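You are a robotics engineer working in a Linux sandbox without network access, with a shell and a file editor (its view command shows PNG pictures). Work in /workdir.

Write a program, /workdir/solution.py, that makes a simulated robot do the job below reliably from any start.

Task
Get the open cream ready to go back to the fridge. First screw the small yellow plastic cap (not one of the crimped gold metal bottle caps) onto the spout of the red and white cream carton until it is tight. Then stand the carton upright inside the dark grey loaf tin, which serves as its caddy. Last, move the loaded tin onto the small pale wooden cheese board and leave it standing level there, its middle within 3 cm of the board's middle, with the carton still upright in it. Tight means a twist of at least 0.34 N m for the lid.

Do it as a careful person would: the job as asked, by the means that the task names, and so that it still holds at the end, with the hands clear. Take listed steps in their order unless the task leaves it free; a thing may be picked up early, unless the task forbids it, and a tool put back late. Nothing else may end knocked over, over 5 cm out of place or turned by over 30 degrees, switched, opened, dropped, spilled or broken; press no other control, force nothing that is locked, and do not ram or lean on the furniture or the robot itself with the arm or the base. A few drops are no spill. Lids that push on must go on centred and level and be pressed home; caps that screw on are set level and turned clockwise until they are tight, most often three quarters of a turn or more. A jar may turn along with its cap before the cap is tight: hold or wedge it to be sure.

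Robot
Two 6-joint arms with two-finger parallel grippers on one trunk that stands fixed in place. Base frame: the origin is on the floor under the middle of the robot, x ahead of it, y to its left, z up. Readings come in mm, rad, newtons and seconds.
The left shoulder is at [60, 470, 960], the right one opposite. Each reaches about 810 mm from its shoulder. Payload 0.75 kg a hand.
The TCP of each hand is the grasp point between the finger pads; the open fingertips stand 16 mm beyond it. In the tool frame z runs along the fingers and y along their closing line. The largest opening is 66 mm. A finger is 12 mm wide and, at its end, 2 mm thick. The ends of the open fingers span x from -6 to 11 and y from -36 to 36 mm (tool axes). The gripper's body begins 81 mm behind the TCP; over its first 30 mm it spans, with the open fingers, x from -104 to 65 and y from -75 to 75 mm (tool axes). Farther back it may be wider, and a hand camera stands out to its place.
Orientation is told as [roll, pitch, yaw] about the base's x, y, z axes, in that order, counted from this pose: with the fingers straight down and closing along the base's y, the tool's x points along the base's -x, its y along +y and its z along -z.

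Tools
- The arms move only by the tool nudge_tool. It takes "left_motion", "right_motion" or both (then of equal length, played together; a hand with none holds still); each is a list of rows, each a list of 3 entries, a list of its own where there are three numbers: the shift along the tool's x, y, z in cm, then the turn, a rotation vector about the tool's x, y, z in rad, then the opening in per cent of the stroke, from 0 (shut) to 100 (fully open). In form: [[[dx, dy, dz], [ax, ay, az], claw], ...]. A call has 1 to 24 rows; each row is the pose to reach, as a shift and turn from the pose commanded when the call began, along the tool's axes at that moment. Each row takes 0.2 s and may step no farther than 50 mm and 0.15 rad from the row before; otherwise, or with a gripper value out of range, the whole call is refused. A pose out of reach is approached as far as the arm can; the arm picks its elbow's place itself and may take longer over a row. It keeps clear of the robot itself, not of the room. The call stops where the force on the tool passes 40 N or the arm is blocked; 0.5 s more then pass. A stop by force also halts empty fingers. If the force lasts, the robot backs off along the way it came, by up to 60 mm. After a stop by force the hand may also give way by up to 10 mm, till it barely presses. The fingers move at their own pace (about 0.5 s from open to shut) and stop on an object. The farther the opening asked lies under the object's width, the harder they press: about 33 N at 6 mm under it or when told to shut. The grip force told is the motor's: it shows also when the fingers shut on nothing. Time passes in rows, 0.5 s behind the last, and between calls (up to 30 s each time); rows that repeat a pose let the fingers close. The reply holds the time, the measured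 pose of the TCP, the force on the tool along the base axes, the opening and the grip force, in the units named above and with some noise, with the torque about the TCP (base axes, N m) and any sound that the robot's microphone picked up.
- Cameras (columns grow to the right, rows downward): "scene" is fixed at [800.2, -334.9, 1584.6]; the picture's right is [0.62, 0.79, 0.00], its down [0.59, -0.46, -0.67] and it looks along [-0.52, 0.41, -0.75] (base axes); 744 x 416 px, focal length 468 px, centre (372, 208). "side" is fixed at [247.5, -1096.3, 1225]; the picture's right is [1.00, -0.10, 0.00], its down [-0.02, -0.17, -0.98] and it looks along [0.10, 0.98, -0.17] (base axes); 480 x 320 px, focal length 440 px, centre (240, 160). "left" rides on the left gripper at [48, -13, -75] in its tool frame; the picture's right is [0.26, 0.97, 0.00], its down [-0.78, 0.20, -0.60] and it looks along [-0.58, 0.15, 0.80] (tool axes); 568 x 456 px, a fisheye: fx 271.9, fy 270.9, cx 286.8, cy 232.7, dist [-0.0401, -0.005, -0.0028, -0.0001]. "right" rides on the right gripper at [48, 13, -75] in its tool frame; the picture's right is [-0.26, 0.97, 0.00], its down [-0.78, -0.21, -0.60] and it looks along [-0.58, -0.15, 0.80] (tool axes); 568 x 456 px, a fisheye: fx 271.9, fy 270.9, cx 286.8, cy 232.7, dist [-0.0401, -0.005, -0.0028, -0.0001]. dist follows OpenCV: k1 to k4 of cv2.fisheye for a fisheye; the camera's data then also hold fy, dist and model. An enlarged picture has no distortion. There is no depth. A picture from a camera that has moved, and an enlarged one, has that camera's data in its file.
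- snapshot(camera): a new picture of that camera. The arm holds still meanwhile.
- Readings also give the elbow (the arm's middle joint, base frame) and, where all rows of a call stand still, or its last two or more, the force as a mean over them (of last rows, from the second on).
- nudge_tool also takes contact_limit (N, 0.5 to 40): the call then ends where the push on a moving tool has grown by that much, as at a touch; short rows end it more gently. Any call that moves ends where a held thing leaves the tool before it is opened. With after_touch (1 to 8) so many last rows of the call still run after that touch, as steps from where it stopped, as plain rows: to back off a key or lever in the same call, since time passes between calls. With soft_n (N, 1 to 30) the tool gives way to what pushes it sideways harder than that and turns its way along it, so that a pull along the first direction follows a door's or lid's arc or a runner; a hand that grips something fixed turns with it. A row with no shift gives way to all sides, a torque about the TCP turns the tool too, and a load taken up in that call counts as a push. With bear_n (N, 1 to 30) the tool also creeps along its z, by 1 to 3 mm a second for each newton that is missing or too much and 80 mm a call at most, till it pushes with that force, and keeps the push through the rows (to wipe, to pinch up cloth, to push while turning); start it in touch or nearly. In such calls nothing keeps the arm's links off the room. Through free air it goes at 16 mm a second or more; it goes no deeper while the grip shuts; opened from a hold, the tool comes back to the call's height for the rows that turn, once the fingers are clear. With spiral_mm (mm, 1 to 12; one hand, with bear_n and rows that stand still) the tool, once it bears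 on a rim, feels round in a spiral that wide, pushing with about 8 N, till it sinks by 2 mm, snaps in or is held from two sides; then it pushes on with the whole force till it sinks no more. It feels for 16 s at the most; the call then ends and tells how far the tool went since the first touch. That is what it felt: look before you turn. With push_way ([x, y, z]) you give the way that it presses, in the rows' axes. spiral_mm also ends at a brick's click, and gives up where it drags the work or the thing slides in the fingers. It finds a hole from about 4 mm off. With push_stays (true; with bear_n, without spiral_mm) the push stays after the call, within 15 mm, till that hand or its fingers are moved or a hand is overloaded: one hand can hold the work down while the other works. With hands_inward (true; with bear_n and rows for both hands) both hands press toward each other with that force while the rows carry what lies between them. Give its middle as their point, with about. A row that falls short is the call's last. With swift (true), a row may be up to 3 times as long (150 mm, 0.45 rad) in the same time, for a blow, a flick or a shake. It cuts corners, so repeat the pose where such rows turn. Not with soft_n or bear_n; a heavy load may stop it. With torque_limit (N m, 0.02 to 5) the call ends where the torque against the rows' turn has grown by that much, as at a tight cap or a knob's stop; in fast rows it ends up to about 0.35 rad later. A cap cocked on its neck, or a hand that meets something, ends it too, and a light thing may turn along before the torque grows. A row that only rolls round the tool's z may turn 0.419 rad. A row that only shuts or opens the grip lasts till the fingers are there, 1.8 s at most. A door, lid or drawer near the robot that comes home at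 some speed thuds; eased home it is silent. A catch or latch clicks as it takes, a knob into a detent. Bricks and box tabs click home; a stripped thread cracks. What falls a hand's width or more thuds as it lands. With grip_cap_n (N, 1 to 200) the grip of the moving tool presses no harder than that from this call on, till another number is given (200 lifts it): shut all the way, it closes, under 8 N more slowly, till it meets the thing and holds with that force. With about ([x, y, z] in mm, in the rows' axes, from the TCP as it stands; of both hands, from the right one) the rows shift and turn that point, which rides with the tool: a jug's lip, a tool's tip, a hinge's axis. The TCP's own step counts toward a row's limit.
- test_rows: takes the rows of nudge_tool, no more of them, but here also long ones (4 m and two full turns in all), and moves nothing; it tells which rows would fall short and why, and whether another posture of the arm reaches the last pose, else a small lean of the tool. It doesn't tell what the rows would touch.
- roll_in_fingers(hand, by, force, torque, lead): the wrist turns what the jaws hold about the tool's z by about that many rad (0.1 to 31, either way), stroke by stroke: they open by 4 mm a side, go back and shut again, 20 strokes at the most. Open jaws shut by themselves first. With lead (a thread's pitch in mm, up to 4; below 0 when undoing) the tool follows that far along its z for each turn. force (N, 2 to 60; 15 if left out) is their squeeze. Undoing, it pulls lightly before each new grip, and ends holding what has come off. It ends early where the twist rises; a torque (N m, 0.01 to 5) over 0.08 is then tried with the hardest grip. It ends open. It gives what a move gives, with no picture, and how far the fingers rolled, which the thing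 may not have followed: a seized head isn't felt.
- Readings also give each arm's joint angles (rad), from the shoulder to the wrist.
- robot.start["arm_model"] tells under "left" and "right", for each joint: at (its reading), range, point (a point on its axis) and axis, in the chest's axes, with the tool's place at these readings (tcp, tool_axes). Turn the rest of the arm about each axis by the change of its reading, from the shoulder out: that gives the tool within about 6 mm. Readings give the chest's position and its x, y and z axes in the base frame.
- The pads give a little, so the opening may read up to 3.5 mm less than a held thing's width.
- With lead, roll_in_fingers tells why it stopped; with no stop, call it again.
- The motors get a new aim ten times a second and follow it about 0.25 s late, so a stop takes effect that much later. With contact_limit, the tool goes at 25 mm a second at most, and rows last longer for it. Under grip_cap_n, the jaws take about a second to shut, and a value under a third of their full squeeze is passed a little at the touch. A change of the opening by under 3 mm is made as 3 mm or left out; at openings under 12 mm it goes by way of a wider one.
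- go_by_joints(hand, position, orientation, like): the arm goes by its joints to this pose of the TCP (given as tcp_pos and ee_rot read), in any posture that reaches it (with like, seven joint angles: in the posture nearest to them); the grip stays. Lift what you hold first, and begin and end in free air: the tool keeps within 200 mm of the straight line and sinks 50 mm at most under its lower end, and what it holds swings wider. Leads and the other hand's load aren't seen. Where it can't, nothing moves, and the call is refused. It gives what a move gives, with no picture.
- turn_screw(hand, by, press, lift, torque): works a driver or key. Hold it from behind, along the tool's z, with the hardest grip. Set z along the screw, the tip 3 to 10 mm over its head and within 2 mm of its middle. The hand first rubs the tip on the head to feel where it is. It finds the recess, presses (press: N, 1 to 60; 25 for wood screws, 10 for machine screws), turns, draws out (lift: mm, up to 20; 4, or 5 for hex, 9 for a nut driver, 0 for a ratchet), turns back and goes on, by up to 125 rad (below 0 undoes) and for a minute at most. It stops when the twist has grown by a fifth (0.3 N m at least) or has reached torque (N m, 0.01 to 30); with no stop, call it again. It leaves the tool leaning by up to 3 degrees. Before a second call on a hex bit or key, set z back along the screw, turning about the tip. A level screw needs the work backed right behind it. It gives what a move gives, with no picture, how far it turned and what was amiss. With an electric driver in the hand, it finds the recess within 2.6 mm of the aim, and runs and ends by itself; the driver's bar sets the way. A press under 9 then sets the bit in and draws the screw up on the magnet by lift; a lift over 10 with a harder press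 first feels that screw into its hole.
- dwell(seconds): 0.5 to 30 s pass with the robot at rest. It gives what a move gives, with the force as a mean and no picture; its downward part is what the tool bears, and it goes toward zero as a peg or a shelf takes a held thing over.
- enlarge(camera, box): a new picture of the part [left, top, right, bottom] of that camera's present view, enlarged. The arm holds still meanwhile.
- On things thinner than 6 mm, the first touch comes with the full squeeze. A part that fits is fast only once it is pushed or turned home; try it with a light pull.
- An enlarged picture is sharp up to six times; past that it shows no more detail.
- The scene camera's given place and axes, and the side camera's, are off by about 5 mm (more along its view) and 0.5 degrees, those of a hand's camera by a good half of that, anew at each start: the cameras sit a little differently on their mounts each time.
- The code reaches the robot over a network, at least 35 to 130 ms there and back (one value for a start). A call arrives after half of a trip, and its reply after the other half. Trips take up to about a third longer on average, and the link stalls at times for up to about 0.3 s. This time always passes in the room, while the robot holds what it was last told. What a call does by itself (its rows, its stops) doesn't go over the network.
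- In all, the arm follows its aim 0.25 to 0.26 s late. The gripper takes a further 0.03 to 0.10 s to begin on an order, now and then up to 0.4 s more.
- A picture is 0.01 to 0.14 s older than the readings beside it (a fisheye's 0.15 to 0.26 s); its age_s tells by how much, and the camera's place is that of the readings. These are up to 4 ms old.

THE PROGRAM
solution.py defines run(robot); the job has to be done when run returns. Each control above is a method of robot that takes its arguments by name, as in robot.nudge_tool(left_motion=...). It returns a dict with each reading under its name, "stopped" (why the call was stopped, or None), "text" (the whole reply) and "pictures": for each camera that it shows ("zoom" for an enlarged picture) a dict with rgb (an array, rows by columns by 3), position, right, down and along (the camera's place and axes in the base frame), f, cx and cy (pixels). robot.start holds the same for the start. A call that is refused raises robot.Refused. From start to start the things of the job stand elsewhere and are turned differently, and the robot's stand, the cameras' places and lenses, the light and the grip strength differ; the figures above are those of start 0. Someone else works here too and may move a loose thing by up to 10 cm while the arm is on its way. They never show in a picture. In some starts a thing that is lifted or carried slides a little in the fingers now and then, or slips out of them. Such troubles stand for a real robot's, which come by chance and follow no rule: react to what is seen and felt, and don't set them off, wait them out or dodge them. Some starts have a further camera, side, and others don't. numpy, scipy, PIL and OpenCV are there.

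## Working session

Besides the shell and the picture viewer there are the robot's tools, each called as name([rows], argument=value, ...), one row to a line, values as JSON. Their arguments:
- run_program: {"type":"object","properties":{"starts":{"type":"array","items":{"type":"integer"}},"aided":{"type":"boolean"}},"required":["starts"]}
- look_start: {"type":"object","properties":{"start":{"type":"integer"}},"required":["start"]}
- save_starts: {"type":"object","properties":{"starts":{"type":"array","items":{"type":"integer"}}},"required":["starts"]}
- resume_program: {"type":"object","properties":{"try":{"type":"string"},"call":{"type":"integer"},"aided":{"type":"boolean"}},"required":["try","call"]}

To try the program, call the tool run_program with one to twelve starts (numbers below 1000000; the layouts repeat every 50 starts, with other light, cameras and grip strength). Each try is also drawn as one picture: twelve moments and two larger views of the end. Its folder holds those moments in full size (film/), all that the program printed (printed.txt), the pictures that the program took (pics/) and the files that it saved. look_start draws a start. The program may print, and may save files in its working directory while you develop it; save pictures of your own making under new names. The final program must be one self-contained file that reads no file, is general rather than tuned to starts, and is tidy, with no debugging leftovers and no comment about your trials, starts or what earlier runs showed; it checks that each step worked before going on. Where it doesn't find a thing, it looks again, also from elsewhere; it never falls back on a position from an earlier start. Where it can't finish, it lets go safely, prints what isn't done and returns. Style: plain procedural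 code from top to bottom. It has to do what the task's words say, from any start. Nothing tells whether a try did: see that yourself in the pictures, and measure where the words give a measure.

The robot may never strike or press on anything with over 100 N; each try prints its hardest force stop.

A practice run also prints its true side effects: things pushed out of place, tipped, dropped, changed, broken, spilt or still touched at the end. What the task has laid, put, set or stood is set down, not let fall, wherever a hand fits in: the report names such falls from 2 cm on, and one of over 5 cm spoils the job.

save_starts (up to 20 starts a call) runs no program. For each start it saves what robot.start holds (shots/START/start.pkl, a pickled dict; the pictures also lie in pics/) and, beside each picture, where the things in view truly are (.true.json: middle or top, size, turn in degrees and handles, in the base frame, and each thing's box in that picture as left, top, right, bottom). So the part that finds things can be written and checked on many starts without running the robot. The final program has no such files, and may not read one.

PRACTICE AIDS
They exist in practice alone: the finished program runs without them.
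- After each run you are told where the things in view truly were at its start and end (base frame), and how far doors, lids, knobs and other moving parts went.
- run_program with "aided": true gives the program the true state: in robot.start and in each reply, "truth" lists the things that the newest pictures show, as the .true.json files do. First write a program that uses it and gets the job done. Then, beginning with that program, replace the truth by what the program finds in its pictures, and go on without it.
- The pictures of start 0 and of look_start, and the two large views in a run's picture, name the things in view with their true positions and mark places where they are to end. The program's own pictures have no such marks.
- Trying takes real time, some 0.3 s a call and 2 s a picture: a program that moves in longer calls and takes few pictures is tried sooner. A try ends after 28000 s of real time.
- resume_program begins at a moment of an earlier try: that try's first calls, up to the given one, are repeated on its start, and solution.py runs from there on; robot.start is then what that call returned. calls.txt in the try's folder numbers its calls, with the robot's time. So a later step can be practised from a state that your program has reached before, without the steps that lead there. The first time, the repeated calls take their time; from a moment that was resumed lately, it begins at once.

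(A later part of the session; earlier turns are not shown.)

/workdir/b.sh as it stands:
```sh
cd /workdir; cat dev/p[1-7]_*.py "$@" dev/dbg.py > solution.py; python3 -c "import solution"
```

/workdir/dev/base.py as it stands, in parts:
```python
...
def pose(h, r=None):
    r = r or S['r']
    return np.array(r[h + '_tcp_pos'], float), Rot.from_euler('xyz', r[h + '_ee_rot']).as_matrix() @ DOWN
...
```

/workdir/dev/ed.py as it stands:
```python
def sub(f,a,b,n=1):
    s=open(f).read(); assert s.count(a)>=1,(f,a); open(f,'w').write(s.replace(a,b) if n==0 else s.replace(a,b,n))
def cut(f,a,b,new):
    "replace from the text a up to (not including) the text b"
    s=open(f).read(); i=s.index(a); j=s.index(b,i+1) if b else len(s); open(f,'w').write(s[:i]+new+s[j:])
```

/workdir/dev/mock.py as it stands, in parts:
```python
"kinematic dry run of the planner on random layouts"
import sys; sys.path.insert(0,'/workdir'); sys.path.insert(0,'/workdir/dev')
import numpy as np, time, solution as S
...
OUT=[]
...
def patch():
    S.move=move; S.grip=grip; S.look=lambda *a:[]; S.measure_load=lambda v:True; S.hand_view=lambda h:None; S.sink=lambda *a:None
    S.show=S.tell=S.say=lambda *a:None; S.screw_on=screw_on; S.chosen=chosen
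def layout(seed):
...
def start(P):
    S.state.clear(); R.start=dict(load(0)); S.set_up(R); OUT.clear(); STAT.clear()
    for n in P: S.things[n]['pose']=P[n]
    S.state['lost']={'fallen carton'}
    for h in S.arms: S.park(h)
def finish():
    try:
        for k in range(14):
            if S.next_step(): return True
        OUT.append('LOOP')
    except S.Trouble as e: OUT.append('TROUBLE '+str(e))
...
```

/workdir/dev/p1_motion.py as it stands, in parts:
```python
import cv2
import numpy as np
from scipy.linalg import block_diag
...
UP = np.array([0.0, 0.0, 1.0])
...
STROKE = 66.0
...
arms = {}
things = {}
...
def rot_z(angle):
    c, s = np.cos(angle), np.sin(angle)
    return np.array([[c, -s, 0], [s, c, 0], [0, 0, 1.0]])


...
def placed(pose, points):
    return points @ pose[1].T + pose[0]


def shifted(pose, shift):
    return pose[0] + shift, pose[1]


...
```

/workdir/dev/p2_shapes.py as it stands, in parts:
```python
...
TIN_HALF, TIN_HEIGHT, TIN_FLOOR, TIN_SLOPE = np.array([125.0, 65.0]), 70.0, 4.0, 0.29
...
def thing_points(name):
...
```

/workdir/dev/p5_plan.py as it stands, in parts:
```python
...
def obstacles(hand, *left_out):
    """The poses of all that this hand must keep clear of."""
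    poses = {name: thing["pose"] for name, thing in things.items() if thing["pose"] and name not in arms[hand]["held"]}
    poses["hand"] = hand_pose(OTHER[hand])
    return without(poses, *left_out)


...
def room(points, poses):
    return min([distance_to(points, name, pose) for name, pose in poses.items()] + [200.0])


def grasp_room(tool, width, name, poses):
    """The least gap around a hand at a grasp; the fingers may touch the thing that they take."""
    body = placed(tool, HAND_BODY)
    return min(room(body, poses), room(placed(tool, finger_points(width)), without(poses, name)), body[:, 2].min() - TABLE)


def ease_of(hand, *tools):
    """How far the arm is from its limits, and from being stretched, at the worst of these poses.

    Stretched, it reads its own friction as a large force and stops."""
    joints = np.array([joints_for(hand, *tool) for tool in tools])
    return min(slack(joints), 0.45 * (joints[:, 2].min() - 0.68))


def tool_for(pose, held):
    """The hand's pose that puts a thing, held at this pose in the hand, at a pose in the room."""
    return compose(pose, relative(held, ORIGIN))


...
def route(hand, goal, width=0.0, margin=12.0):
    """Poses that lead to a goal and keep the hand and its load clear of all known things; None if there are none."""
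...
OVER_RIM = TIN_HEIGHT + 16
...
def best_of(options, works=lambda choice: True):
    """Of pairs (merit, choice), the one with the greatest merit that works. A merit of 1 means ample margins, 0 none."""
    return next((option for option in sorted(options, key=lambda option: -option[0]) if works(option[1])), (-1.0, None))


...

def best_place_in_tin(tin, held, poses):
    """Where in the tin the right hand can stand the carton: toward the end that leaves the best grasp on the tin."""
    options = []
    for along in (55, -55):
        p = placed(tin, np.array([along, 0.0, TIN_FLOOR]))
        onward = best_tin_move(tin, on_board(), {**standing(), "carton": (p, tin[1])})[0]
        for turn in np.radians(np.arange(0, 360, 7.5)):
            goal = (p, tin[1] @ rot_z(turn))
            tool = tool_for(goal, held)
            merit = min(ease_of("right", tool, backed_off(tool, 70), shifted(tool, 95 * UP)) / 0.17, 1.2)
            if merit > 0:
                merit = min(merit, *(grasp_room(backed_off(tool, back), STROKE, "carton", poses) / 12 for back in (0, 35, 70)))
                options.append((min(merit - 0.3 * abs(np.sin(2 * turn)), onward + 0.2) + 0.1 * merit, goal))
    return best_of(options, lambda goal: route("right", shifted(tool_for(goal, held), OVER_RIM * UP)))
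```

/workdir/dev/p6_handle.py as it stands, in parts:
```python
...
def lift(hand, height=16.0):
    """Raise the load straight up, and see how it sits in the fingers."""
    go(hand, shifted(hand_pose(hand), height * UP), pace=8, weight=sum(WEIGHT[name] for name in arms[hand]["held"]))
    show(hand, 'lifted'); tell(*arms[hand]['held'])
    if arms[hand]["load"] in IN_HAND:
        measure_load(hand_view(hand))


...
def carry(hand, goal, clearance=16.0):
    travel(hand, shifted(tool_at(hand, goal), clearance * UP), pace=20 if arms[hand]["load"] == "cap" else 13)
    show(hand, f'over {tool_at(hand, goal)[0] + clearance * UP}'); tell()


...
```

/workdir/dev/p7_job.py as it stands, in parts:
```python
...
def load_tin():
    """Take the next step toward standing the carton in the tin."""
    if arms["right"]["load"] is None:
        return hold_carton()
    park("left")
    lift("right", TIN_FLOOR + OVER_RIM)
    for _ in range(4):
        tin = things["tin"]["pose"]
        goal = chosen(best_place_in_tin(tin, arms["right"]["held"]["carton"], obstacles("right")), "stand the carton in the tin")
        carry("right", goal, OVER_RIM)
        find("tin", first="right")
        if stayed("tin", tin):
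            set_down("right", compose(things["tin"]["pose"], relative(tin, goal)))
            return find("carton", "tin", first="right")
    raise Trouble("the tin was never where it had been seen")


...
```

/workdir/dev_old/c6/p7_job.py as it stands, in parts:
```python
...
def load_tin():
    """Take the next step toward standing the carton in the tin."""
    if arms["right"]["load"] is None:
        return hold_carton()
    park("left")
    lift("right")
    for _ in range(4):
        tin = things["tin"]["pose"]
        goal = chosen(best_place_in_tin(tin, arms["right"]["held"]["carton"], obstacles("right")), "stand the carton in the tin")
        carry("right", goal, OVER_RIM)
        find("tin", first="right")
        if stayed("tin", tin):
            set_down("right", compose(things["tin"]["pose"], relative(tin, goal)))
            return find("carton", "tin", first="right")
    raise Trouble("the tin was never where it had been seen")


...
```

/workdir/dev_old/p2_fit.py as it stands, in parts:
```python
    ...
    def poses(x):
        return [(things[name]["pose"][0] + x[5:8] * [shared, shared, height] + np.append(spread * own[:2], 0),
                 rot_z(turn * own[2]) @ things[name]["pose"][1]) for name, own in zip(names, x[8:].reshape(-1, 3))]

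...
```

```bash
cd /workdir/dev; python3 - <<'E'
from ed import sub, cut
sub('p5_plan.py','def best_place_in_tin(','''def place_to_rise(pose, held, poses):
    """Where the right hand can raise the carton: as far in from the table's edge as there is room and reach."""
    for inward in (70, 55, 40, 25):
        goal = shifted(pose, [inward, 0, 0])
        tool = shifted(tool_for(goal, held), 16 * UP)
        if ease_of("right", tool, shifted(tool, 80 * UP)) > 0.17 and min(room(placed(goal, thing_points("carton")), poses) / 2,
                                                                         grasp_room(tool, STROKE, "carton", poses)) > 14:
            return goal
    return pose


def best_place_in_tin(''')
sub('p7_job.py','''    lift("right", TIN_FLOOR + OVER_RIM)
''','''    lift("right")
    carry("right", place_to_rise(things["carton"]["pose"], arms["right"]["held"]["carton"], obstacles("right")))
    lift("right", TIN_FLOOR + TIN_HEIGHT)
''')
E
cat > /tmp/t.py <<'E'
import sys; sys.path.insert(0,'/workdir/dev')
from mock import *
patch(); f=S.place_to_rise; D=[]
def g(pose,*a):
    r=f(pose,*a); D.append((int(pose[0][0]),int(r[0][0]-pose[0][0]))); return r
S.place_to_rise=g; bad=0
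for seed in range(int(sys.argv[1]),int(sys.argv[2])):
    start(layout(seed)); ok=finish()
    if not ok: print(seed,OUT)
print(D)
E
cd ..; sh b.sh; cd dev; (timeout 550 python3 /tmp/t.py 0 40 > /tmp/m1.txt 2>&1 &) ; timeout 550 python3 /tmp/t.py 40 80 > /tmp/m2.txt 2>&1; sleep 30; cat /tmp/m1.txt /tmp/m2.txt | cut -c1-900
```

```text
[(375, 55), (344, 0), (351, 25), (342, 0), (354, 25), (388, 0), (358, 25), (320, 0), (363, 70), (335, 55), (352, 0), (349, 40), (403, 0), (400, 25), (360, 70), (365, 0), (344, 70), (340, 70), (361, 70), (337, 0), (350, 70), (386, 0), (368, 55), (388, 40), (358, 55), (335, 0), (369, 55), (337, 70), (404, 25), (352, 70), (338, 0), (349, 70), (358, 40), (338, 70), (337, 55), (363, 0), (370, 55), (368, 0), (367, 70), (366, 55)]
[(341, 55), (337, 25), (350, 0), (352, 25), (360, 0), (348, 70), (348, 0), (342, 0), (352, 70), (338, 70), (357, 25), (354, 25), (387, 0), (333, 25), (353, 0), (403, 0), (363, 0), (382, 40), (342, 70), (367, 40), (346, 55), (371, 40), (390, 40), (359, 70), (351, 0), (349, 55), (374, 0), (352, 70), (347, 0), (342, 70), (363, 70), (338, 70), (351, 55), (339, 70), (349, 40), (356, 0), (394, 25), (335, 0), (354, 55), (337, 40)]
```

```bash
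cd /workdir/dev; python3 - <<'E'
from ed import sub, cut
cut('p5_plan.py','def place_to_rise(','def best_place_in_tin(','''def place_to_rise(pose, held, poses):
    """Where the right hand can raise the carton: as far in from the table's edge as there is room and reach."""
    options = [(0.0, pose)]
    for inward, aside, turn in product((25, 40, 55, 70), (-30, 0, 30), (0.0, 0.3, 0.6)):
        goal = (pose[0] + [inward, aside, 0], rot_z(turn) @ pose[1])
        tool = shifted(tool_for(goal, held), 16 * UP)
        if min(ease_of("right", tool, shifted(tool, 80 * UP)) / 0.17, grasp_room(tool, STROKE, "carton", poses) / 14,
               room(placed(goal, thing_points("carton")), poses) / 28) > 1:
            options.append((inward - 0.2 * abs(aside) - 20 * turn, goal))
    return best_of(options)[1]


''')
sub('p1_motion.py','import cv2\n','from itertools import product\n\nimport cv2\n')
E
cd ..; sh b.sh; cd dev; (timeout 550 python3 /tmp/t.py 0 40 > /tmp/m1.txt 2>&1 &) ; timeout 550 python3 /tmp/t.py 40 80 > /tmp/m2.txt 2>&1; sleep 30; cat /tmp/m1.txt /tmp/m2.txt | cut -c1-900
```

```text
[(375, 70), (344, 0), (351, 40), (342, 0), (354, 25), (388, 55), (358, 25), (320, 0), (363, 70), (335, 55), (352, 0), (349, 70), (403, 0), (400, 25), (360, 70), (365, 0), (344, 70), (340, 70), (361, 70), (337, 0), (350, 70), (386, 0), (368, 55), (388, 40), (358, 55), (335, 70), (369, 55), (337, 70), (404, 25), (352, 70), (338, 0), (349, 70), (358, 40), (338, 70), (337, 70), (363, 40), (370, 55), (368, 25), (367, 70), (366, 55)]
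76 ['l:carton', 'r:carton', 'l:cap', 'TROUBLE the right hand has no free way to [460.  99. 966.]']
[(341, 55), (337, 25), (350, 0), (352, 25), (360, 40), (348, 70), (348, 0), (342, 0), (352, 70), (338, 70), (357, 25), (354, 25), (387, 0), (333, 55), (353, 25), (403, 0), (363, 0), (382, 40), (342, 70), (367, 40), (346, 70), (371, 40), (390, 40), (359, 70), (351, 0), (349, 55), (374, 0), (352, 70), (347, 0), (342, 70), (363, 70), (338, 70), (351, 55), (339, 70), (349, 40), (356, 25), (394, 70), (335, 55), (354, 55), (337, 55)]
```

```bash
cd /workdir/dev; python3 - <<'E'
from ed import sub, cut
cut('p5_plan.py','def place_to_rise(','def best_place_in_tin(','''def place_to_rise(pose, held, poses):
    """Where the right hand can raise the carton: well in from the table's edge, as far as there is room and reach."""
    options = []
    for inward, aside, turn in product((20, 35, 50, 65), (-30, 0, 30), (0.0, 0.3, 0.6)):
        goal = (pose[0] + [inward, aside, 0], rot_z(turn) @ pose[1])
        tool = shifted(tool_for(goal, held), 16 * UP)
        if goal[0][0] < poses["board"][0][0] - 95 and min(
                ease_of("right", tool, shifted(tool, 80 * UP)) / 0.17, grasp_room(tool, STROKE, "carton", poses) / 14,
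                room(placed(goal, thing_points("carton")), poses) / 20) > 1:
            options.append((inward - 0.2 * abs(aside) - 20 * turn, goal))
    return best_of(options, lambda goal: route("right", shifted(tool_for(goal, held), 16 * UP)) == 0 or True)[1]


''')
sub('p5_plan.py','''lambda goal: route("right", shifted(tool_for(goal, held), 16 * UP)) == 0 or True)[1]''','''lambda goal: route("right", shifted(tool_for(goal, held), 16 * UP)))[1]''')
sub('p7_job.py','''    carry("right", place_to_rise(things["carton"]["pose"], arms["right"]["held"]["carton"], obstacles("right")))
''','''    place = place_to_rise(things["carton"]["pose"], arms["right"]["held"]["carton"], obstacles("right"))
    if place:
        carry("right", place)
''')
E
sed -i 's/int(r\[0\]\[0\]-pose\[0\]\[0\])/int(r[0][0]-pose[0][0]) if r else 0/' /tmp/t.py
cd ..; sh b.sh; cd dev; (timeout 550 python3 /tmp/t.py 0 60 > /tmp/m1.txt 2>&1 &) ; timeout 550 python3 /tmp/t.py 60 120 > /tmp/m2.txt 2>&1; sleep 30; cat /tmp/m1.txt /tmp/m2.txt | cut -c1-900
```

```text
[(375, 65), (344, 0), (351, 35), (342, 0), (354, 20), (388, 65), (358, 35), (320, 20), (363, 65), (335, 50), (352, 0), (349, 65), (403, 0), (400, 35), (360, 65), (365, 20), (344, 65), (340, 65), (361, 65), (337, 0), (350, 65), (386, 0), (368, 50), (388, 35), (358, 65), (335, 65), (369, 50), (337, 65), (404, 35), (352, 65), (338, 35), (349, 65), (358, 50), (338, 65), (337, 65), (363, 35), (370, 50), (368, 20), (367, 50), (366, 50), (341, 50), (337, 20), (350, 0), (352, 20), (360, 35), (348, 65), (348, 0), (342, 20), (352, 65), (338, 65), (357, 35), (354, 35), (387, 0), (333, 50), (353, 20), (403, 20), (363, 0), (382, 50), (342, 65), (367, 35)]
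[(346, 65), (371, 50), (390, 35), (359, 65), (351, 0), (349, 50), (374, 20), (352, 65), (347, 0), (342, 65), (363, 65), (338, 65), (351, 65), (339, 65), (349, 50), (356, 50), (394, 50), (335, 65), (354, 50), (337, 65), (320, 65), (338, 0), (373, 35), (353, 20), (344, 20), (354, 35), (341, 50), (357, 65), (359, 35), (339, 50), (368, 50), (341, 50), (394, 65), (346, 65), (345, 65), (363, 35), (368, 50), (335, 50), (359, 65), (337, 65), (361, 0), (348, 65), (341, 65), (366, 20), (392, 35), (378, 65), (346, 20), (349, 0), (350, 65), (338, 65), (336, 50), (353, 65), (351, 65), (354, 0), (326, 0), (359, 65), (360, 65), (345, 20), (342, 65), (337, 0)]
```

```bash
cd /workdir; sh b.sh; cat dev/sum.py
```

```text
import sys,glob,re
import numpy as np
def nums(s): return [float(x) for x in re.findall(r'-?\d+\.?\d*',s)]
for d in sorted(glob.glob(f'runs/{sys.argv[1]}*'),key=lambda d:int(d.split('start')[1])):
    out=[]; fmax=0
    for l in open(d+'/trace.txt'):
        l=l.rstrip(); m=re.match(r'\[(\d+) #(\d+)\] (.*)',l)
        if not m: out.append(l[:150]); continue
        n,t=m.group(2),m.group(3).strip()
        if ' F [' in t: fmax=max(fmax,np.linalg.norm(nums(t.split(' F ')[1].split(']')[0])))
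        if t.startswith('close on'): out.append(f'#{n} take {t.split()[2]}')
        elif t.startswith('cap from spout'): v=nums(t); out.append(f'({v[0]:.1f},{v[1]:.1f} q{v[4]})')
        elif t.startswith('load'):
            v=nums(t)
            if np.linalg.norm(v[1:4])>4.5 or np.linalg.norm(v[4:7])>3 or v[0]<{'cap':.35,'carton':.31,'tin':.28}[t.split()[1]]: out.append(f'#{n} {t.split()[1]} q{v[0]} d{[round(x) for x in v[1:4]]} r{[round(x) for x in v[4:7]]}')
        elif t.startswith(('TROUBLE','STOPPED','hangs','NOTE')): out.append(f'#{n} '+t[:70])
        elif t.startswith('seen'):
            for name,e in re.findall(r'(\w+) \[[^\]]*\] -?\d+ q[\d.]+ e(\[[^\]]*\])',t):
                if np.linalg.norm(nums(e))>9 and int(n)>14: out.append(f'#{n} {name} err {e}')
    print(d[5:],f'Fmax {fmax:.0f}:','; '.join(out).replace(', ',','))
```

run_program(starts=[19,51,12,52,53,54,57,59,61,63,64,65], aided=true)

```text
start 19: the program ran to its end; ended at 229 s after 140 calls; force stops 0; side effects: none; picture: runs/033_start19/film.png
truly, at the start (base frame, mm): light cream carton middle [544.0, 23.0, 926.0], turned -161.0 degrees; loaf tin top [396.0, -180.0, 864.0], turned 90.0 degrees; loaf tin middle [396.0, -180.0, 895.0], turned 90.0 degrees; cheese board middle [541.0, -140.0, 872.0], turned 90.0 degrees; lid middle [436.0, 120.0, 865.0], turned 90.0 degrees; kitchen scale tare button middle [665.0, 706.0, 879.0], slid to -0.0 (shut 0.0, open 2.0); kitchen scale middle [720.0, 620.0, 869.0], turned -180.0 degrees
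truly, at the end (base frame, mm): light cream carton middle [541.0, -88.0, 955.0], turned 88.0 degrees; loaf tin top [545.0, -141.0, 889.0], turned 89.0 degrees; loaf tin middle [545.0, -141.0, 920.0], turned 89.0 degrees; cheese board middle [541.0, -140.0, 872.0], turned 90.0 degrees; lid middle [541.0, -88.0, 1020.0], turned -21.0 degrees
truly, parts that move: kitchen scale tare button slides from 0 (shut) to 2 (open) mm: -0 at the start, -0 to -0 on the way, -0 at the end
done

start 51: the program ran to its end; ended at 218 s after 129 calls; force stops 0; side effects: none; picture: runs/033_start51/film.png
truly, at the start (base frame, mm): light cream carton middle [492.0, 52.0, 926.0], turned -22.0 degrees; loaf tin top [350.0, -200.0, 864.0], turned 90.0 degrees; loaf tin middle [350.0, -200.0, 895.0], turned 90.0 degrees; cheese board middle [494.0, -140.0, 872.0], turned 90.0 degrees; kitchen scale tare button middle [615.0, 706.0, 879.0], slid to -0.0 (shut 0.0, open 2.0); lid middle [389.0, 120.0, 865.0], turned 90.0 degrees; kitchen scale middle [670.0, 620.0, 869.0], turned 180.0 degrees; endive leaf middle [639.0, -158.0, 865.0], turned 148.0 degrees; butter dish middle [619.0, -20.0, 872.0], turned 90.0 degrees; endive leaf middle [634.0, -280.0, 865.0], turned -166.0 degrees; endive leaf middle [669.0, -225.0, 865.0], turned 170.0 degrees
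truly, at the end (base frame, mm): light cream carton middle [483.0, -76.0, 955.0], turned 3.0 degrees; loaf tin top [496.0, -132.0, 889.0], turned 93.0 degrees; loaf tin middle [496.0, -132.0, 920.0], turned 93.0 degrees; cheese board middle [494.0, -140.0, 872.0], turned 90.0 degrees; lid middle [483.0, -76.0, 1020.0], turned -23.0 degrees
truly, parts that move: kitchen scale tare button slides from 0 (shut) to 2 (open) mm: -0 at the start, -0 to -0 on the way, -0 at the end
done

start 12: the program ran to its end; ended at 188 s after 112 calls; force stops 0; side effects: none; picture: runs/033_start12/film.png
truly, at the start (base frame, mm): light cream carton middle [393.0, 64.0, 926.0], turned -143.0 degrees; loaf tin top [347.0, -123.0, 864.0], turned 90.0 degrees; loaf tin middle [347.0, -123.0, 895.0], turned 90.0 degrees; cheese board middle [525.0, -10.0, 872.0], turned 90.0 degrees; lid middle [420.0, 250.0, 865.0], turned 90.0 degrees; butter dish middle [650.0, 110.0, 872.0], turned 90.0 degrees
truly, at the end (base frame, mm): light cream carton middle [514.0, 48.0, 955.0], turned 159.0 degrees; loaf tin top [527.0, -8.0, 889.0], turned 92.0 degrees; loaf tin middle [527.0, -8.0, 920.0], turned 92.0 degrees; cheese board middle [525.0, -10.0, 872.0], turned 90.0 degrees; lid middle [514.0, 48.0, 1020.0], turned -77.0 degrees
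done

start 52: the program ran to its end; ended at 199 s after 115 calls; force stops 0; side effects: none; picture: runs/033_start52/film.png
truly, at the start (base frame, mm): light cream carton middle [411.0, 125.0, 926.0], turned 130.0 degrees; loaf tin top [373.0, -174.0, 864.0], turned 90.0 degrees; loaf tin middle [373.0, -174.0, 895.0], turned 90.0 degrees; cheese board middle [525.0, -53.0, 872.0], turned 90.0 degrees; lid middle [420.0, 207.0, 865.0], turned 90.0 degrees; butter dish middle [650.0, 67.0, 872.0], turned 90.0 degrees
truly, at the end (base frame, mm): light cream carton middle [515.0, 7.0, 955.0], turned 91.0 degrees; loaf tin top [526.0, -52.0, 889.0], turned 90.0 degrees; loaf tin middle [526.0, -52.0, 920.0], turned 90.0 degrees; cheese board middle [525.0, -53.0, 872.0], turned 90.0 degrees; lid middle [515.0, 7.0, 1020.0], turned -86.0 degrees
done

start 53: the program ran to its end; ended at 248 s after 151 calls; force stops 0; side effects: none; picture: runs/033_start53/film.png
truly, at the start (base frame, mm): light cream carton middle [502.0, 252.0, 926.0], turned 45.0 degrees; loaf tin top [374.0, -36.0, 864.0], turned 90.0 degrees; loaf tin middle [374.0, -36.0, 895.0], turned 90.0 degrees; cheese board middle [525.0, 7.0, 872.0], turned 90.0 degrees; lid middle [420.0, 267.0, 865.0], turned 90.0 degrees; butter dish middle [650.0, 127.0, 872.0], turned 90.0 degrees; crown cap middle [615.0, -564.0, 863.0], turned 90.0 degrees; walnut middle [635.0, -395.0, 875.0], turned 90.0 degrees
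truly, at the end (base frame, mm): light cream carton middle [527.0, -50.0, 955.0], turned 4.0 degrees; loaf tin top [528.0, 7.0, 889.0], turned 88.0 degrees; loaf tin middle [528.0, 7.0, 920.0], turned 88.0 degrees; cheese board middle [525.0, 7.0, 872.0], turned 90.0 degrees; lid middle [527.0, -50.0, 1020.0], turned -13.0 degrees
trouble: the carton is not in the right hand
done

start 54: the program ran to its end; ended at 269 s after 153 calls; force stops 0; side effects: none; picture: runs/033_start54/film.png
truly, at the start (base frame, mm): light cream carton middle [538.0, 126.0, 926.0], turned 1.0 degrees; loaf tin top [355.0, -58.0, 864.0], turned 90.0 degrees; loaf tin middle [355.0, -58.0, 895.0], turned 90.0 degrees; cheese board middle [525.0, -114.0, 872.0], turned 90.0 degrees; lid middle [420.0, 146.0, 865.0], turned 90.0 degrees; butter dish middle [650.0, 6.0, 872.0], turned 90.0 degrees
truly, at the end (base frame, mm): light cream carton middle [510.0, -50.0, 955.0], turned 9.0 degrees; loaf tin top [524.0, -110.0, 889.0], turned 91.0 degrees; loaf tin middle [524.0, -110.0, 920.0], turned 91.0 degrees; cheese board middle [525.0, -114.0, 872.0], turned 90.0 degrees; lid middle [510.0, -50.0, 1020.0], turned -41.0 degrees
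done

start 57: the program ran to its end; ended at 190 s after 113 calls; force stops 0; side effects: none; picture: runs/033_start57/film.png
truly, at the start (base frame, mm): light cream carton middle [335.0, 162.0, 926.0], turned -165.0 degrees; loaf tin top [364.0, -156.0, 864.0], turned 90.0 degrees; loaf tin middle [364.0, -156.0, 895.0], turned 90.0 degrees; cheese board middle [525.0, -108.0, 872.0], turned 90.0 degrees; lid middle [420.0, 152.0, 865.0], turned 90.0 degrees
truly, at the end (base frame, mm): light cream carton middle [519.0, -48.0, 955.0], turned -178.0 degrees; loaf tin top [529.0, -104.0, 889.0], turned 92.0 degrees; loaf tin middle [529.0, -103.0, 920.0], turned 92.0 degrees; cheese board middle [525.0, -108.0, 872.0], turned 90.0 degrees; lid middle [519.0, -48.0, 1020.0], turned -153.0 degrees
done

start 59: the program ran to its end; ended at 228 s after 133 calls; force stops 0; side effects: none; picture: runs/033_start59/film.png
truly, at the start (base frame, mm): light cream carton middle [532.0, 307.0, 926.0], turned 124.0 degrees; loaf tin top [376.0, 116.0, 864.0], turned 90.0 degrees; loaf tin middle [376.0, 116.0, 895.0], turned 90.0 degrees; cheese board middle [525.0, 38.0, 872.0], turned 90.0 degrees; lid middle [420.0, 298.0, 865.0], turned 90.0 degrees; butter dish middle [650.0, 158.0, 872.0], turned 90.0 degrees; crown cap middle [615.0, -564.0, 863.0], turned 90.0 degrees; walnut middle [635.0, -395.0, 875.0], turned 90.0 degrees; cream jug middle [780.0, 255.0, 910.0], turned 90.0 degrees
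truly, at the end (base frame, mm): light cream carton middle [518.0, 92.0, 955.0], turned 70.0 degrees; loaf tin top [527.0, 37.0, 889.0], turned 92.0 degrees; loaf tin middle [527.0, 37.0, 920.0], turned 92.0 degrees; cheese board middle [525.0, 38.0, 872.0], turned 90.0 degrees; lid middle [518.0, 92.0, 1020.0], turned -84.0 degrees
done

start 61: the program ran to its end; ended at 177 s after 107 calls; force stops 0; side effects: none; picture: runs/033_start61/film.png
truly, at the start (base frame, mm): light cream carton middle [336.0, 63.0, 926.0], turned 123.0 degrees; loaf tin top [356.0, -189.0, 864.0], turned 90.0 degrees; loaf tin middle [356.0, -189.0, 895.0], turned 90.0 degrees; cheese board middle [525.0, -78.0, 872.0], turned 90.0 degrees; lid middle [420.0, 182.0, 865.0], turned 90.0 degrees; butter dish middle [650.0, 42.0, 872.0], turned 90.0 degrees
truly, at the end (base frame, mm): light cream carton middle [516.0, -22.0, 955.0], turned 91.0 degrees; loaf tin top [525.0, -79.0, 889.0], turned 90.0 degrees; loaf tin middle [525.0, -79.0, 920.0], turned 90.0 degrees; cheese board middle [525.0, -78.0, 872.0], turned 90.0 degrees; lid middle [516.0, -22.0, 1020.0], turned -53.0 degrees
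done

start 63: the program ran to its end; ended at 254 s after 149 calls; force stops 0; side effects: none; picture: runs/033_start63/film.png
truly, at the start (base frame, mm): light cream carton middle [438.0, 99.0, 926.0], turned 24.0 degrees; loaf tin top [349.0, -192.0, 864.0], turned 90.0 degrees; loaf tin middle [349.0, -192.0, 895.0], turned 90.0 degrees; cheese board middle [498.0, -90.0, 872.0], turned 90.0 degrees; lid middle [393.0, 170.0, 865.0], turned 90.0 degrees; butter dish middle [623.0, 30.0, 872.0], turned 90.0 degrees; endive leaf middle [643.0, -108.0, 865.0], turned 148.0 degrees
truly, at the end (base frame, mm): light cream carton middle [490.0, -32.0, 955.0], turned 0.0 degrees; loaf tin top [498.0, -92.0, 889.0], turned 91.0 degrees; loaf tin middle [498.0, -92.0, 920.0], turned 91.0 degrees; cheese board middle [498.0, -90.0, 872.0], turned 90.0 degrees; lid middle [490.0, -32.0, 1020.0], turned -91.0 degrees
trouble: the carton is not in the right hand
done

start 64: the program ran to its end; ended at 183 s after 113 calls; force stops 0; side effects: none; picture: runs/033_start64/film.png
truly, at the start (base frame, mm): light cream carton middle [335.0, 43.0, 926.0], turned 80.0 degrees; loaf tin top [355.0, -142.0, 864.0], turned 90.0 degrees; loaf tin middle [355.0, -142.0, 895.0], turned 90.0 degrees; cheese board middle [525.0, -66.0, 872.0], turned 90.0 degrees; lid middle [420.0, 194.0, 865.0], turned 90.0 degrees
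truly, at the end (base frame, mm): light cream carton middle [518.0, -9.0, 955.0], turned 1.0 degrees; loaf tin top [527.0, -64.0, 889.0], turned 91.0 degrees; loaf tin middle [527.0, -64.0, 920.0], turned 91.0 degrees; cheese board middle [525.0, -66.0, 872.0], turned 90.0 degrees; lid middle [518.0, -9.0, 1020.0], turned -91.0 degrees
done

start 65: the program ran to its end; ended at 197 s after 118 calls; force stops 0; side effects: none; picture: runs/033_start65/film.png
truly, at the start (base frame, mm): light cream carton middle [392.0, 126.0, 926.0], turned 107.0 degrees; loaf tin top [360.0, -82.0, 864.0], turned 90.0 degrees; loaf tin middle [360.0, -82.0, 895.0], turned 90.0 degrees; cheese board middle [525.0, -39.0, 872.0], turned 90.0 degrees; lid middle [420.0, 221.0, 865.0], turned 90.0 degrees
truly, at the end (base frame, mm): light cream carton middle [514.0, 18.0, 955.0], turned 91.0 degrees; loaf tin top [527.0, -38.0, 889.0], turned 91.0 degrees; loaf tin middle [527.0, -38.0, 920.0], turned 91.0 degrees; cheese board middle [525.0, -39.0, 872.0], turned 90.0 degrees; lid middle [514.0, 18.0, 1020.0], turned 2.0 degrees
done
```

```bash
cd /workdir; python3 dev/sum.py 033 | cut -c1-900; for s in 53 63; do grep -B6 -A3 "left the tool" runs/033_start$s/trace.txt | cut -c1-200; done
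```

```text
033_start12 Fmax 24: #13 take carton; #28 take carton; #36 take cap; (-0.2,5.8 q0.36); (-1.0,-3.5 q0.38); (-1.5,-4.0 q0.72); (0.5,-6.4 q0.58); #86 take tin
033_start19 Fmax 20: #14 take cap; #35 take carton; #38 carton q0.25 d[0,0,0] r[0,0,0]; #50 take carton; #58 take cap; (2.9,3.8 q0.38); (-0.1,1.2 q0.47); (0.3,-4.2 q0.46); (0.1,-4.6 q0.42); (0.6,-7.2 q0.68); #116 take tin
033_start51 Fmax 25: #15 take cap; #28 take carton; #43 take carton; #51 take cap; (1.0,5.9 q0.53); (-0.7,-4.2 q0.55); (-1.3,-4.2 q0.63); (0.3,-6.6 q0.63); #87 carton q0.47 d[-22,-5,-1] r[-1,-1,3]; #105 take tin
033_start52 Fmax 19: #13 take carton; #28 take carton; #36 take cap; (-0.1,4.7 q0.54); (0.3,-4.5 q0.54); (-0.8,-4.4 q0.5); (0.3,-7.1 q0.58); #89 take tin
033_start53 Fmax 21: #13 take carton; #28 take carton; #36 take cap; (0.8,6.1 q0.61); (-0.3,1.0 q0.63); (0.3,-4.2 q0.5); (-1.2,-4.2 q0.46); (0.0,-6.5 q0.62); #74 STOPPED stopped in row 7 (right hand): the held thing left the tool; t; #74 TROUBLE the carton is not in the right hand; #86 take carton; #110 take tin; #114 hangs from rim [370.3 -37.9 891.8]; #127 take tin
033_start54 Fmax 20: #14 take cap; #27 take carton; #49 take carton; #61 carton err [10.2 -2.4]; #63 carton err [10.8 -2.5]; #64 take carton; #72 take cap; (0.0,9.4 q0.38); (-1.4,0.6 q0.42); (-0.9,-4.2 q0.43); (-1.3,-4.1 q0.58); (0.3,-6.6 q0.65); #129 take tin
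033_start57 Fmax 16: #13 take carton; #28 take carton; #36 take cap; (-0.3,6.5 q0.57); (0.4,0.8 q0.57); (-0.5,-4.0 q0.5); (-0.8,-4.2 q0.54); (-0.1,-6.6 q0.62); #75 carton q0.49 d[-10,2,3] r[0,-1,-1]; #89 take tin
033_start59 Fmax 19: #16 take tin; #30 take carton; #45 take carton; #53 take cap; (-0.5,5.5 q0.6); (-0.3,-4.3 q0.53); (-1.2,-4.6 q0.65); (0.7,-7.3 q0.67); #105 take tin
033_start61 Fmax 19: #15 take carton; #23 take cap; (1.1,0.7 q0.43); (-1.2,1.7 q0.54); (0.3,-2.9 q0.58); (-0.5,-4.7 q0.67); (0.5,-6.8 q0.62); #81 take tin
033_start63 Fmax 17: #13 take carton; #28 take carton; #36 take cap; (1.5,4.7 q0.46); (-1.4,0.5 q0.5); (-0.4,-4.3 q0.44); (-1.6,-4.0 q0.51); (-0.3,-6.6 q0.57); #73 carton q0.47 d[-6,1,-1] r[0,-1,0]; #77 STOPPED stopped in row 9 (right hand): the held thing left the tool; t; #77 TROUBLE the carton is not in the right hand; #86 take carton; #101 take carton; #125 take tin
033_start64 Fmax 20: #13 take carton; #28 take carton; #36 take cap; (0.2,6.4 q0.52); (-1.4,-3.8 q0.56); (-0.5,-4.0 q0.64); (0.6,-6.5 q0.66); #87 take tin
033_start65 Fmax 21: #13 take carton; #28 take carton; #36 take cap; (1.1,4.4 q0.48); (-0.9,-0.4 q0.47); (0.3,-4.2 q0.46); (0.6,-4.5 q0.41); (0.3,-7.6 q0.7); #94 take tin
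[109 #68]   load carton 0.45 moved [-0.2  0.3  0.3] [-0.6 -0.5 -0.1] tilt [ 2.3 -0.6]
[109 #68] cap from spout 0.03 -6.55 along -0.43 tilt -0.36 q 0.62 axis [-0.6  0.8]
[109 #68]    TRUE cap [362, 151, 992] y7 t1 carton [361, 151, 927] y24 t1
[119 #72] lifted r p [347.8 145.8 956. ] F [ 4.3 19.4 -5.2] M [-0.05, 0.02, -0.32] o 53.50 g 15.20 q5 -84.52 
[119 #72]    TRUE carton [363, 153, 936] y25 t1
[119 #73]   load carton 0.56 moved [ 0.1 -0.   0.1] [-0.3  0.1  0.3] tilt [0.6 0.7]
[119 #74] STOPPED stopped in row 7 (right hand): the held thing left the tool; the commanded pose is now the measured one
[122 #74] TROUBLE the carton is not in the right hand
[122 #74]    TRUE cap [364, 149, 991] y9 t0 carton [364, 149, 926] y26 t0 tin [374, -36, 895] y90 t0 board [525, 7, 872] y90 t0
[135 #79]   seen scene board [523.1   5.8] 90 q0.59 e[-1.9 -1.2] carton [361.  150.6] 29 q0.59 e[-3.   1.6] tin [372.  -37.3] 90 q0.82 e[-2.  -1.3]
[118 #73]   load carton 0.47 moved [-5.5  1.4 -1.4] [-0.2 -0.7 -0.1] tilt [0.6 0.7]
[120 #74] over [385.5  76.2 968.1] r p [385.7  75.3 967.8] F [-2.5 -9.9  0.9] M [-0.01, -0.03, 0.17] o 53.20 g 13.20 q5 -75.01 
[120 #74]    TRUE cap [398, 81, 993] y-72 t2 carton [399, 79, 928] y19 t2 tin [349, -192, 895] y90 t0 board [498, -90, 872] y90 t0
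[123 #75] lifted r p [ 385.5   75.6 1034.6] F [ 1.6  4.6 -4.6] M [0.05, 0.15, 0.2] o 53.20 g 13.60 q5 -88.47 
[123 #75]    TRUE carton [399, 78, 995] y19 t2
[123 #76]   load carton 0.41 moved [ 0.8  0.4 -1.3] [-0.5 -0.  -0. ] tilt [0.2 1. ]
[123 #77] STOPPED stopped in row 9 (right hand): the held thing left the tool; the commanded pose is now the measured one
[127 #77] TROUBLE the carton is not in the right hand
[127 #77]    TRUE cap [382, 6, 991] y-82 t0 carton [382, 6, 926] y9 t0 tin [349, -192, 895] y90 t0 board [498, -90, 872] y90 t0
[134 #80]   seen scene board [496.8 -91.6] 89 q0.74 e[-1.2 -1.6] tin [ 347.8 -190.8] 89 q0.63 e[-1.2  1.2]
```

```bash
cd /workdir; grep "#8[0-9]\]\|#9[0-5]\]" runs/033_start51/trace.txt | cut -c1-200; echo; grep "#11[0-9]\]\|#12[0-9]\]" runs/033_start53/trace.txt | cut -c1-200; echo;  grep "#5[0-9]\]\|#6[0-5]\]" runs/033_start54/trace.txt | cut -c1-200
```

```text
[138 #83] lifted r p [323.2  99.6 954.8] F [-2.  -6.  -5.3] M [-0.02, -0.02, -0.26] o 53.80 g 13.60 q5 -76.91 
[138 #83]    TRUE carton [339, 112, 936] y32 t2
[138 #84]   load carton 0.56 moved [-0.  -0.1  0.1] [-0.2  0.1  0.2] tilt [-0.7  0.8]
[140 #85] over [383.4 100.9 963.4] r p [383.1 102.7 966.7] F [-0.6 -0.2 -0.8] M [0.02, 0.05, -0.11] o 54.50 g 13.60 q5 -83.10 
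[140 #85]    TRUE cap [393, 110, 992] y4 t4 carton [389, 111, 928] y30 t4 tin [350, -200, 895] y90 t0 board [494, -140, 872] y90 t0
[144 #86] lifted r p [ 384.1  102.1 1030.1] F [ 0.3  0.3 -5.7] M [-0.01, -0.03, -0.06] o 54.50 g 13.20 q5 -100.36 
[144 #86]    TRUE carton [391, 109, 991] y30 t3
[144 #87]   load carton 0.47 moved [-22.3  -4.7  -1.2] [-0.9 -0.9  3.1] tilt [ 2.  -1.1]
[151 #89] over [ 337.9 -147.  1057.7] r p [ 337.4 -147.6 1064. ] F [ 2.2  4.5 -3.2] M [0.12, 0.25, 0.23] o 54.50 g 13.10 q5 -76.14 
[151 #89]    TRUE cap [345, -144, 1090] y-27 t1 carton [344, -143, 1025] y-1 t1 tin [350, -200, 895] y90 t0 board [494, -140, 872] y90 t0
[151 #90]   load carton 0.54 moved [ 0.6 -1.1 -2.6] [-0.4 -0.6  0.8] tilt [ 0.1 -1.2]
[151 #91]   seen scene tin [ 349.  -200.6] 90 q0.65 e[-1.  -0.6] board [ 494.6 -136.5] 90 q0.58 e[0.6 3.5]
[155 #92] low r p [ 340.9 -146.1  984.3] F [1.2 2.2 2.8] M [-0.03, 0.04, -0.25] o 54.50 g 13.60 q5 -61.08 
[155 #92]    TRUE carton [347, -142, 945] y0 t1
[157 #93] down [ 338.7 -146.5  970.3] goal [ 349.1 -145.6  864. ] r p [ 335.7 -148.   969.9] F [1.4 5.1 3.5] M [-0.05, -0.06, -0.1] o 54.50 g 13.30 q5 -57.58 
[157 #93]    TRUE carton [341, -143, 931] y0 t2
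[158 #94] let go r p [ 335.  -148.4  968.7] F [0.7 5.5 1.4] M [-0.13, -0.31, -0.12] o 66.00 g 0.10 q5 -57.60 
[158 #94]    TRUE carton [339, -143, 930] y0 t0

[189 #110] close on tin miss [-0.2 -0.9 -1.6]
[190 #111] gripped l p [317.1 -24.7 906.6] F [ 2.3 -4.2 -0.5] M [0.38, 0.58, 0.04] o 4.00 g 33.30 q5 -139.66 
[190 #111]    TRUE tin [374, -36, 895] y89 t1
[191 #112] lifted l p [316.9 -26.  914.2] F [ -1.2  -1.2 -10.3] M [0.31, 0.32, -0.03] o 4.00 g 33.10 q5 -141.32 
[191 #112]    TRUE tin [374, -38, 903] y89 t0 carton [370, -92, 938] y-1 t0
[191 #113]   seen scene board [523.    5.1] 90 q0.60 e[-2.  -1.9]
[193 #114] over [315.5 -26.3 953.9] l p [316.3 -28.2 954.3] F [  0.2   1.  -10. ] M [-0.19, 0.0, 0.05] o 9.00 g 32.70 q5 -145.33 
[193 #114]    TRUE cap [396, -89, 1003] y-11 t16 carton [379, -89, 941] y7 t16 tin [368, -33, 907] y91 t16 board [525, 7, 872] y90 t0
[193 #114] hangs from rim [370.3 -37.9 891.8]
[193 #114]    TRUE tin [368, -33, 907] y91 t16
[193 #115]   seen scene board [523.    5.1] 90 q0.59 e[-2.  -1.9]
[195 #116] low l p [317.5 -31.4 950.2] F [-0.4 -3.   6.5] M [0.31, 0.13, 0.0] o 9.00 g 33.10 q5 -143.68 
[195 #116]    TRUE tin [371, -36, 905] y91 t13 carton [381, -93, 939] y7 t13
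[199 #117] down [316.7 -28.5 922.9] goal [370.4 -37.9 860. ] l p [315.5 -27.1 926. ] F [-0.9 -1.2  3.9] M [-0.39, -0.24, 0.1] o 8.80 g 33.00 q5 -144.74 
[199 #117]    TRUE tin [378, -33, 895] y90 t0 carton [379, -90, 930] y6 t0
[201 #118] let go l p [315.2 -27.3 926. ] F [-1.3  0.8 -0.6] M [-0.01, -0.1, 0.03] o 33.80 g 0.10 q5 -144.70 
[201 #118]    TRUE tin [378, -33, 895] y90 t0 carton [379, -90, 930] y6 t0
[203 #120]   seen left tin [373.8 -34.6] 90 q0.53 e[-4.2 -1.6] carton [375.9 -91.8] 4 q0.50 e[-3.1 -1.8]
[203 #120] tin grasp left [ 1.5 53.8 48. ] [ -61.3   25.5   92.4   -7.8   25.  -141.1]
[205 #122]   seen scene tin [375.3 -34.9] 91 q0.77 e[-2.7 -1.9] carton [375.9 -90.4] 4 q0.64 e[-3.1 -0.4] board [522.7   4.9] 90 q0.61 e[-2.3 -2.1]
[205 #123]   seen left tin [374.6 -34.4] 90 q0.67 e[-3.4 -1.4] carton [376.6 -90.9] 4 q0.50 e[-2.4 -0.9]
[208 #125]   seen scene tin [375.3 -34.9] 91 q0.79 e[-2.7 -1.9] carton [375.8 -90.3] 5 q0.64 e[-3.2 -0.3] board [522.7   4.9] 90 q0.60 e[-2.3 -2.1]
[208 #126]   seen left tin [374.5 -34.6] 90 q0.77 e[-3.5 -1.6] carton [376.5 -90.7] 5 q0.46 e[-2.5 -0.7]
[211 #127] close on tin miss [ 0.8 -1.9 -0.2]
[212 #128] gripped l p [319.7 -32.5 906.6] F [ 1.9 -2.8  1.1] M [0.51, 0.52, 0.0] o 4.00 g 33.10 q5 -142.17 
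[212 #128]    TRUE tin [378, -33, 895] y90 t0
[213 #129] lifted l p [320.8 -33.2 914.8] F [  2.9  -5.9 -10.5] M [0.31, 0.39, -0.01] o 4.00 g 33.10 q5 -143.68 
[213 #129]    TRUE tin [379, -34, 903] y90 t0 carton [380, -91, 938] y6 t0

[97 #50] gripped l p [364.9 168.  954.6] F [ 10.1 -10.6   7.1] M [0.5, 0.16, 0.02] o 53.80 g 14.90 q5 39.53 
[97 #50]    TRUE carton [365, 176, 927] y10 t1
[99 #51] lifted l p [365.2 167.4 965.8] F [ 11.5 -11.1   0.6] M [0.26, 0.28, 0.0] o 53.80 g 15.10 q5 39.61 
[99 #51]    TRUE carton [365, 176, 938] y10 t1
[99 #52]   load carton 0.59 moved [ 0.1 -0.1  0.1] [ 0.7  0.2 -2. ] tilt [ 1.2 -0.4]
[102 #53] over [346.9 171.1 970.7] l p [346.  171.6 969.1] F [ 0.6 -0.9 -6.1] M [-0.23, -0.37, -0.01] o 53.80 g 14.60 q5 5.65 
[102 #53]    TRUE cap [406, 304, 865] y103 t0 carton [343, 179, 941] y42 t0 tin [355, -58, 895] y90 t0 board [525, -114, 872] y90 t0
[104 #54] low l p [346.6 171.6 965.8] F [-2.2  4.4 -0.2] M [-0.09, -0.01, 0.0] o 53.80 g 15.20 q5 5.24 
[104 #54]    TRUE carton [344, 179, 938] y42 t0
[106 #55] down [346.9 171.1 954.7] goal [345.8 174.  860. ] l p [347.3 171.  954.4] F [ 6.  -4.8  5.7] M [-0.01, 0.03, -0.05] o 53.60 g 14.40 q5 5.51 
[106 #55]    TRUE carton [344, 179, 927] y41 t1
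[107 #56] let go l p [347.  170.8 954.3] F [ 5.4 -3.5  2.8] M [0.24, 0.14, -0.05] o 65.60 g 0.10 q5 5.46 
[107 #56]    TRUE carton [344, 180, 926] y41 t0
[109 #57] as it is 0.99
[119 #61]   seen right carton [354.2 177.6] 39 q0.49 e[10.2 -2.4]
[121 #63]   seen right carton [354.8 177.5] 40 q0.51 e[10.8 -2.5]
[124 #64] close on carton miss [ 2.   0.7 -1.3]
[126 #65] gripped r p [341.1 166.7 948.2] F [ -1.1 -12.8  -0.6] M [-0.06, 0.13, 0.34] o 53.80 g 15.30 q5 -83.47 
[126 #65]    TRUE carton [343, 180, 927] y41 t1
```

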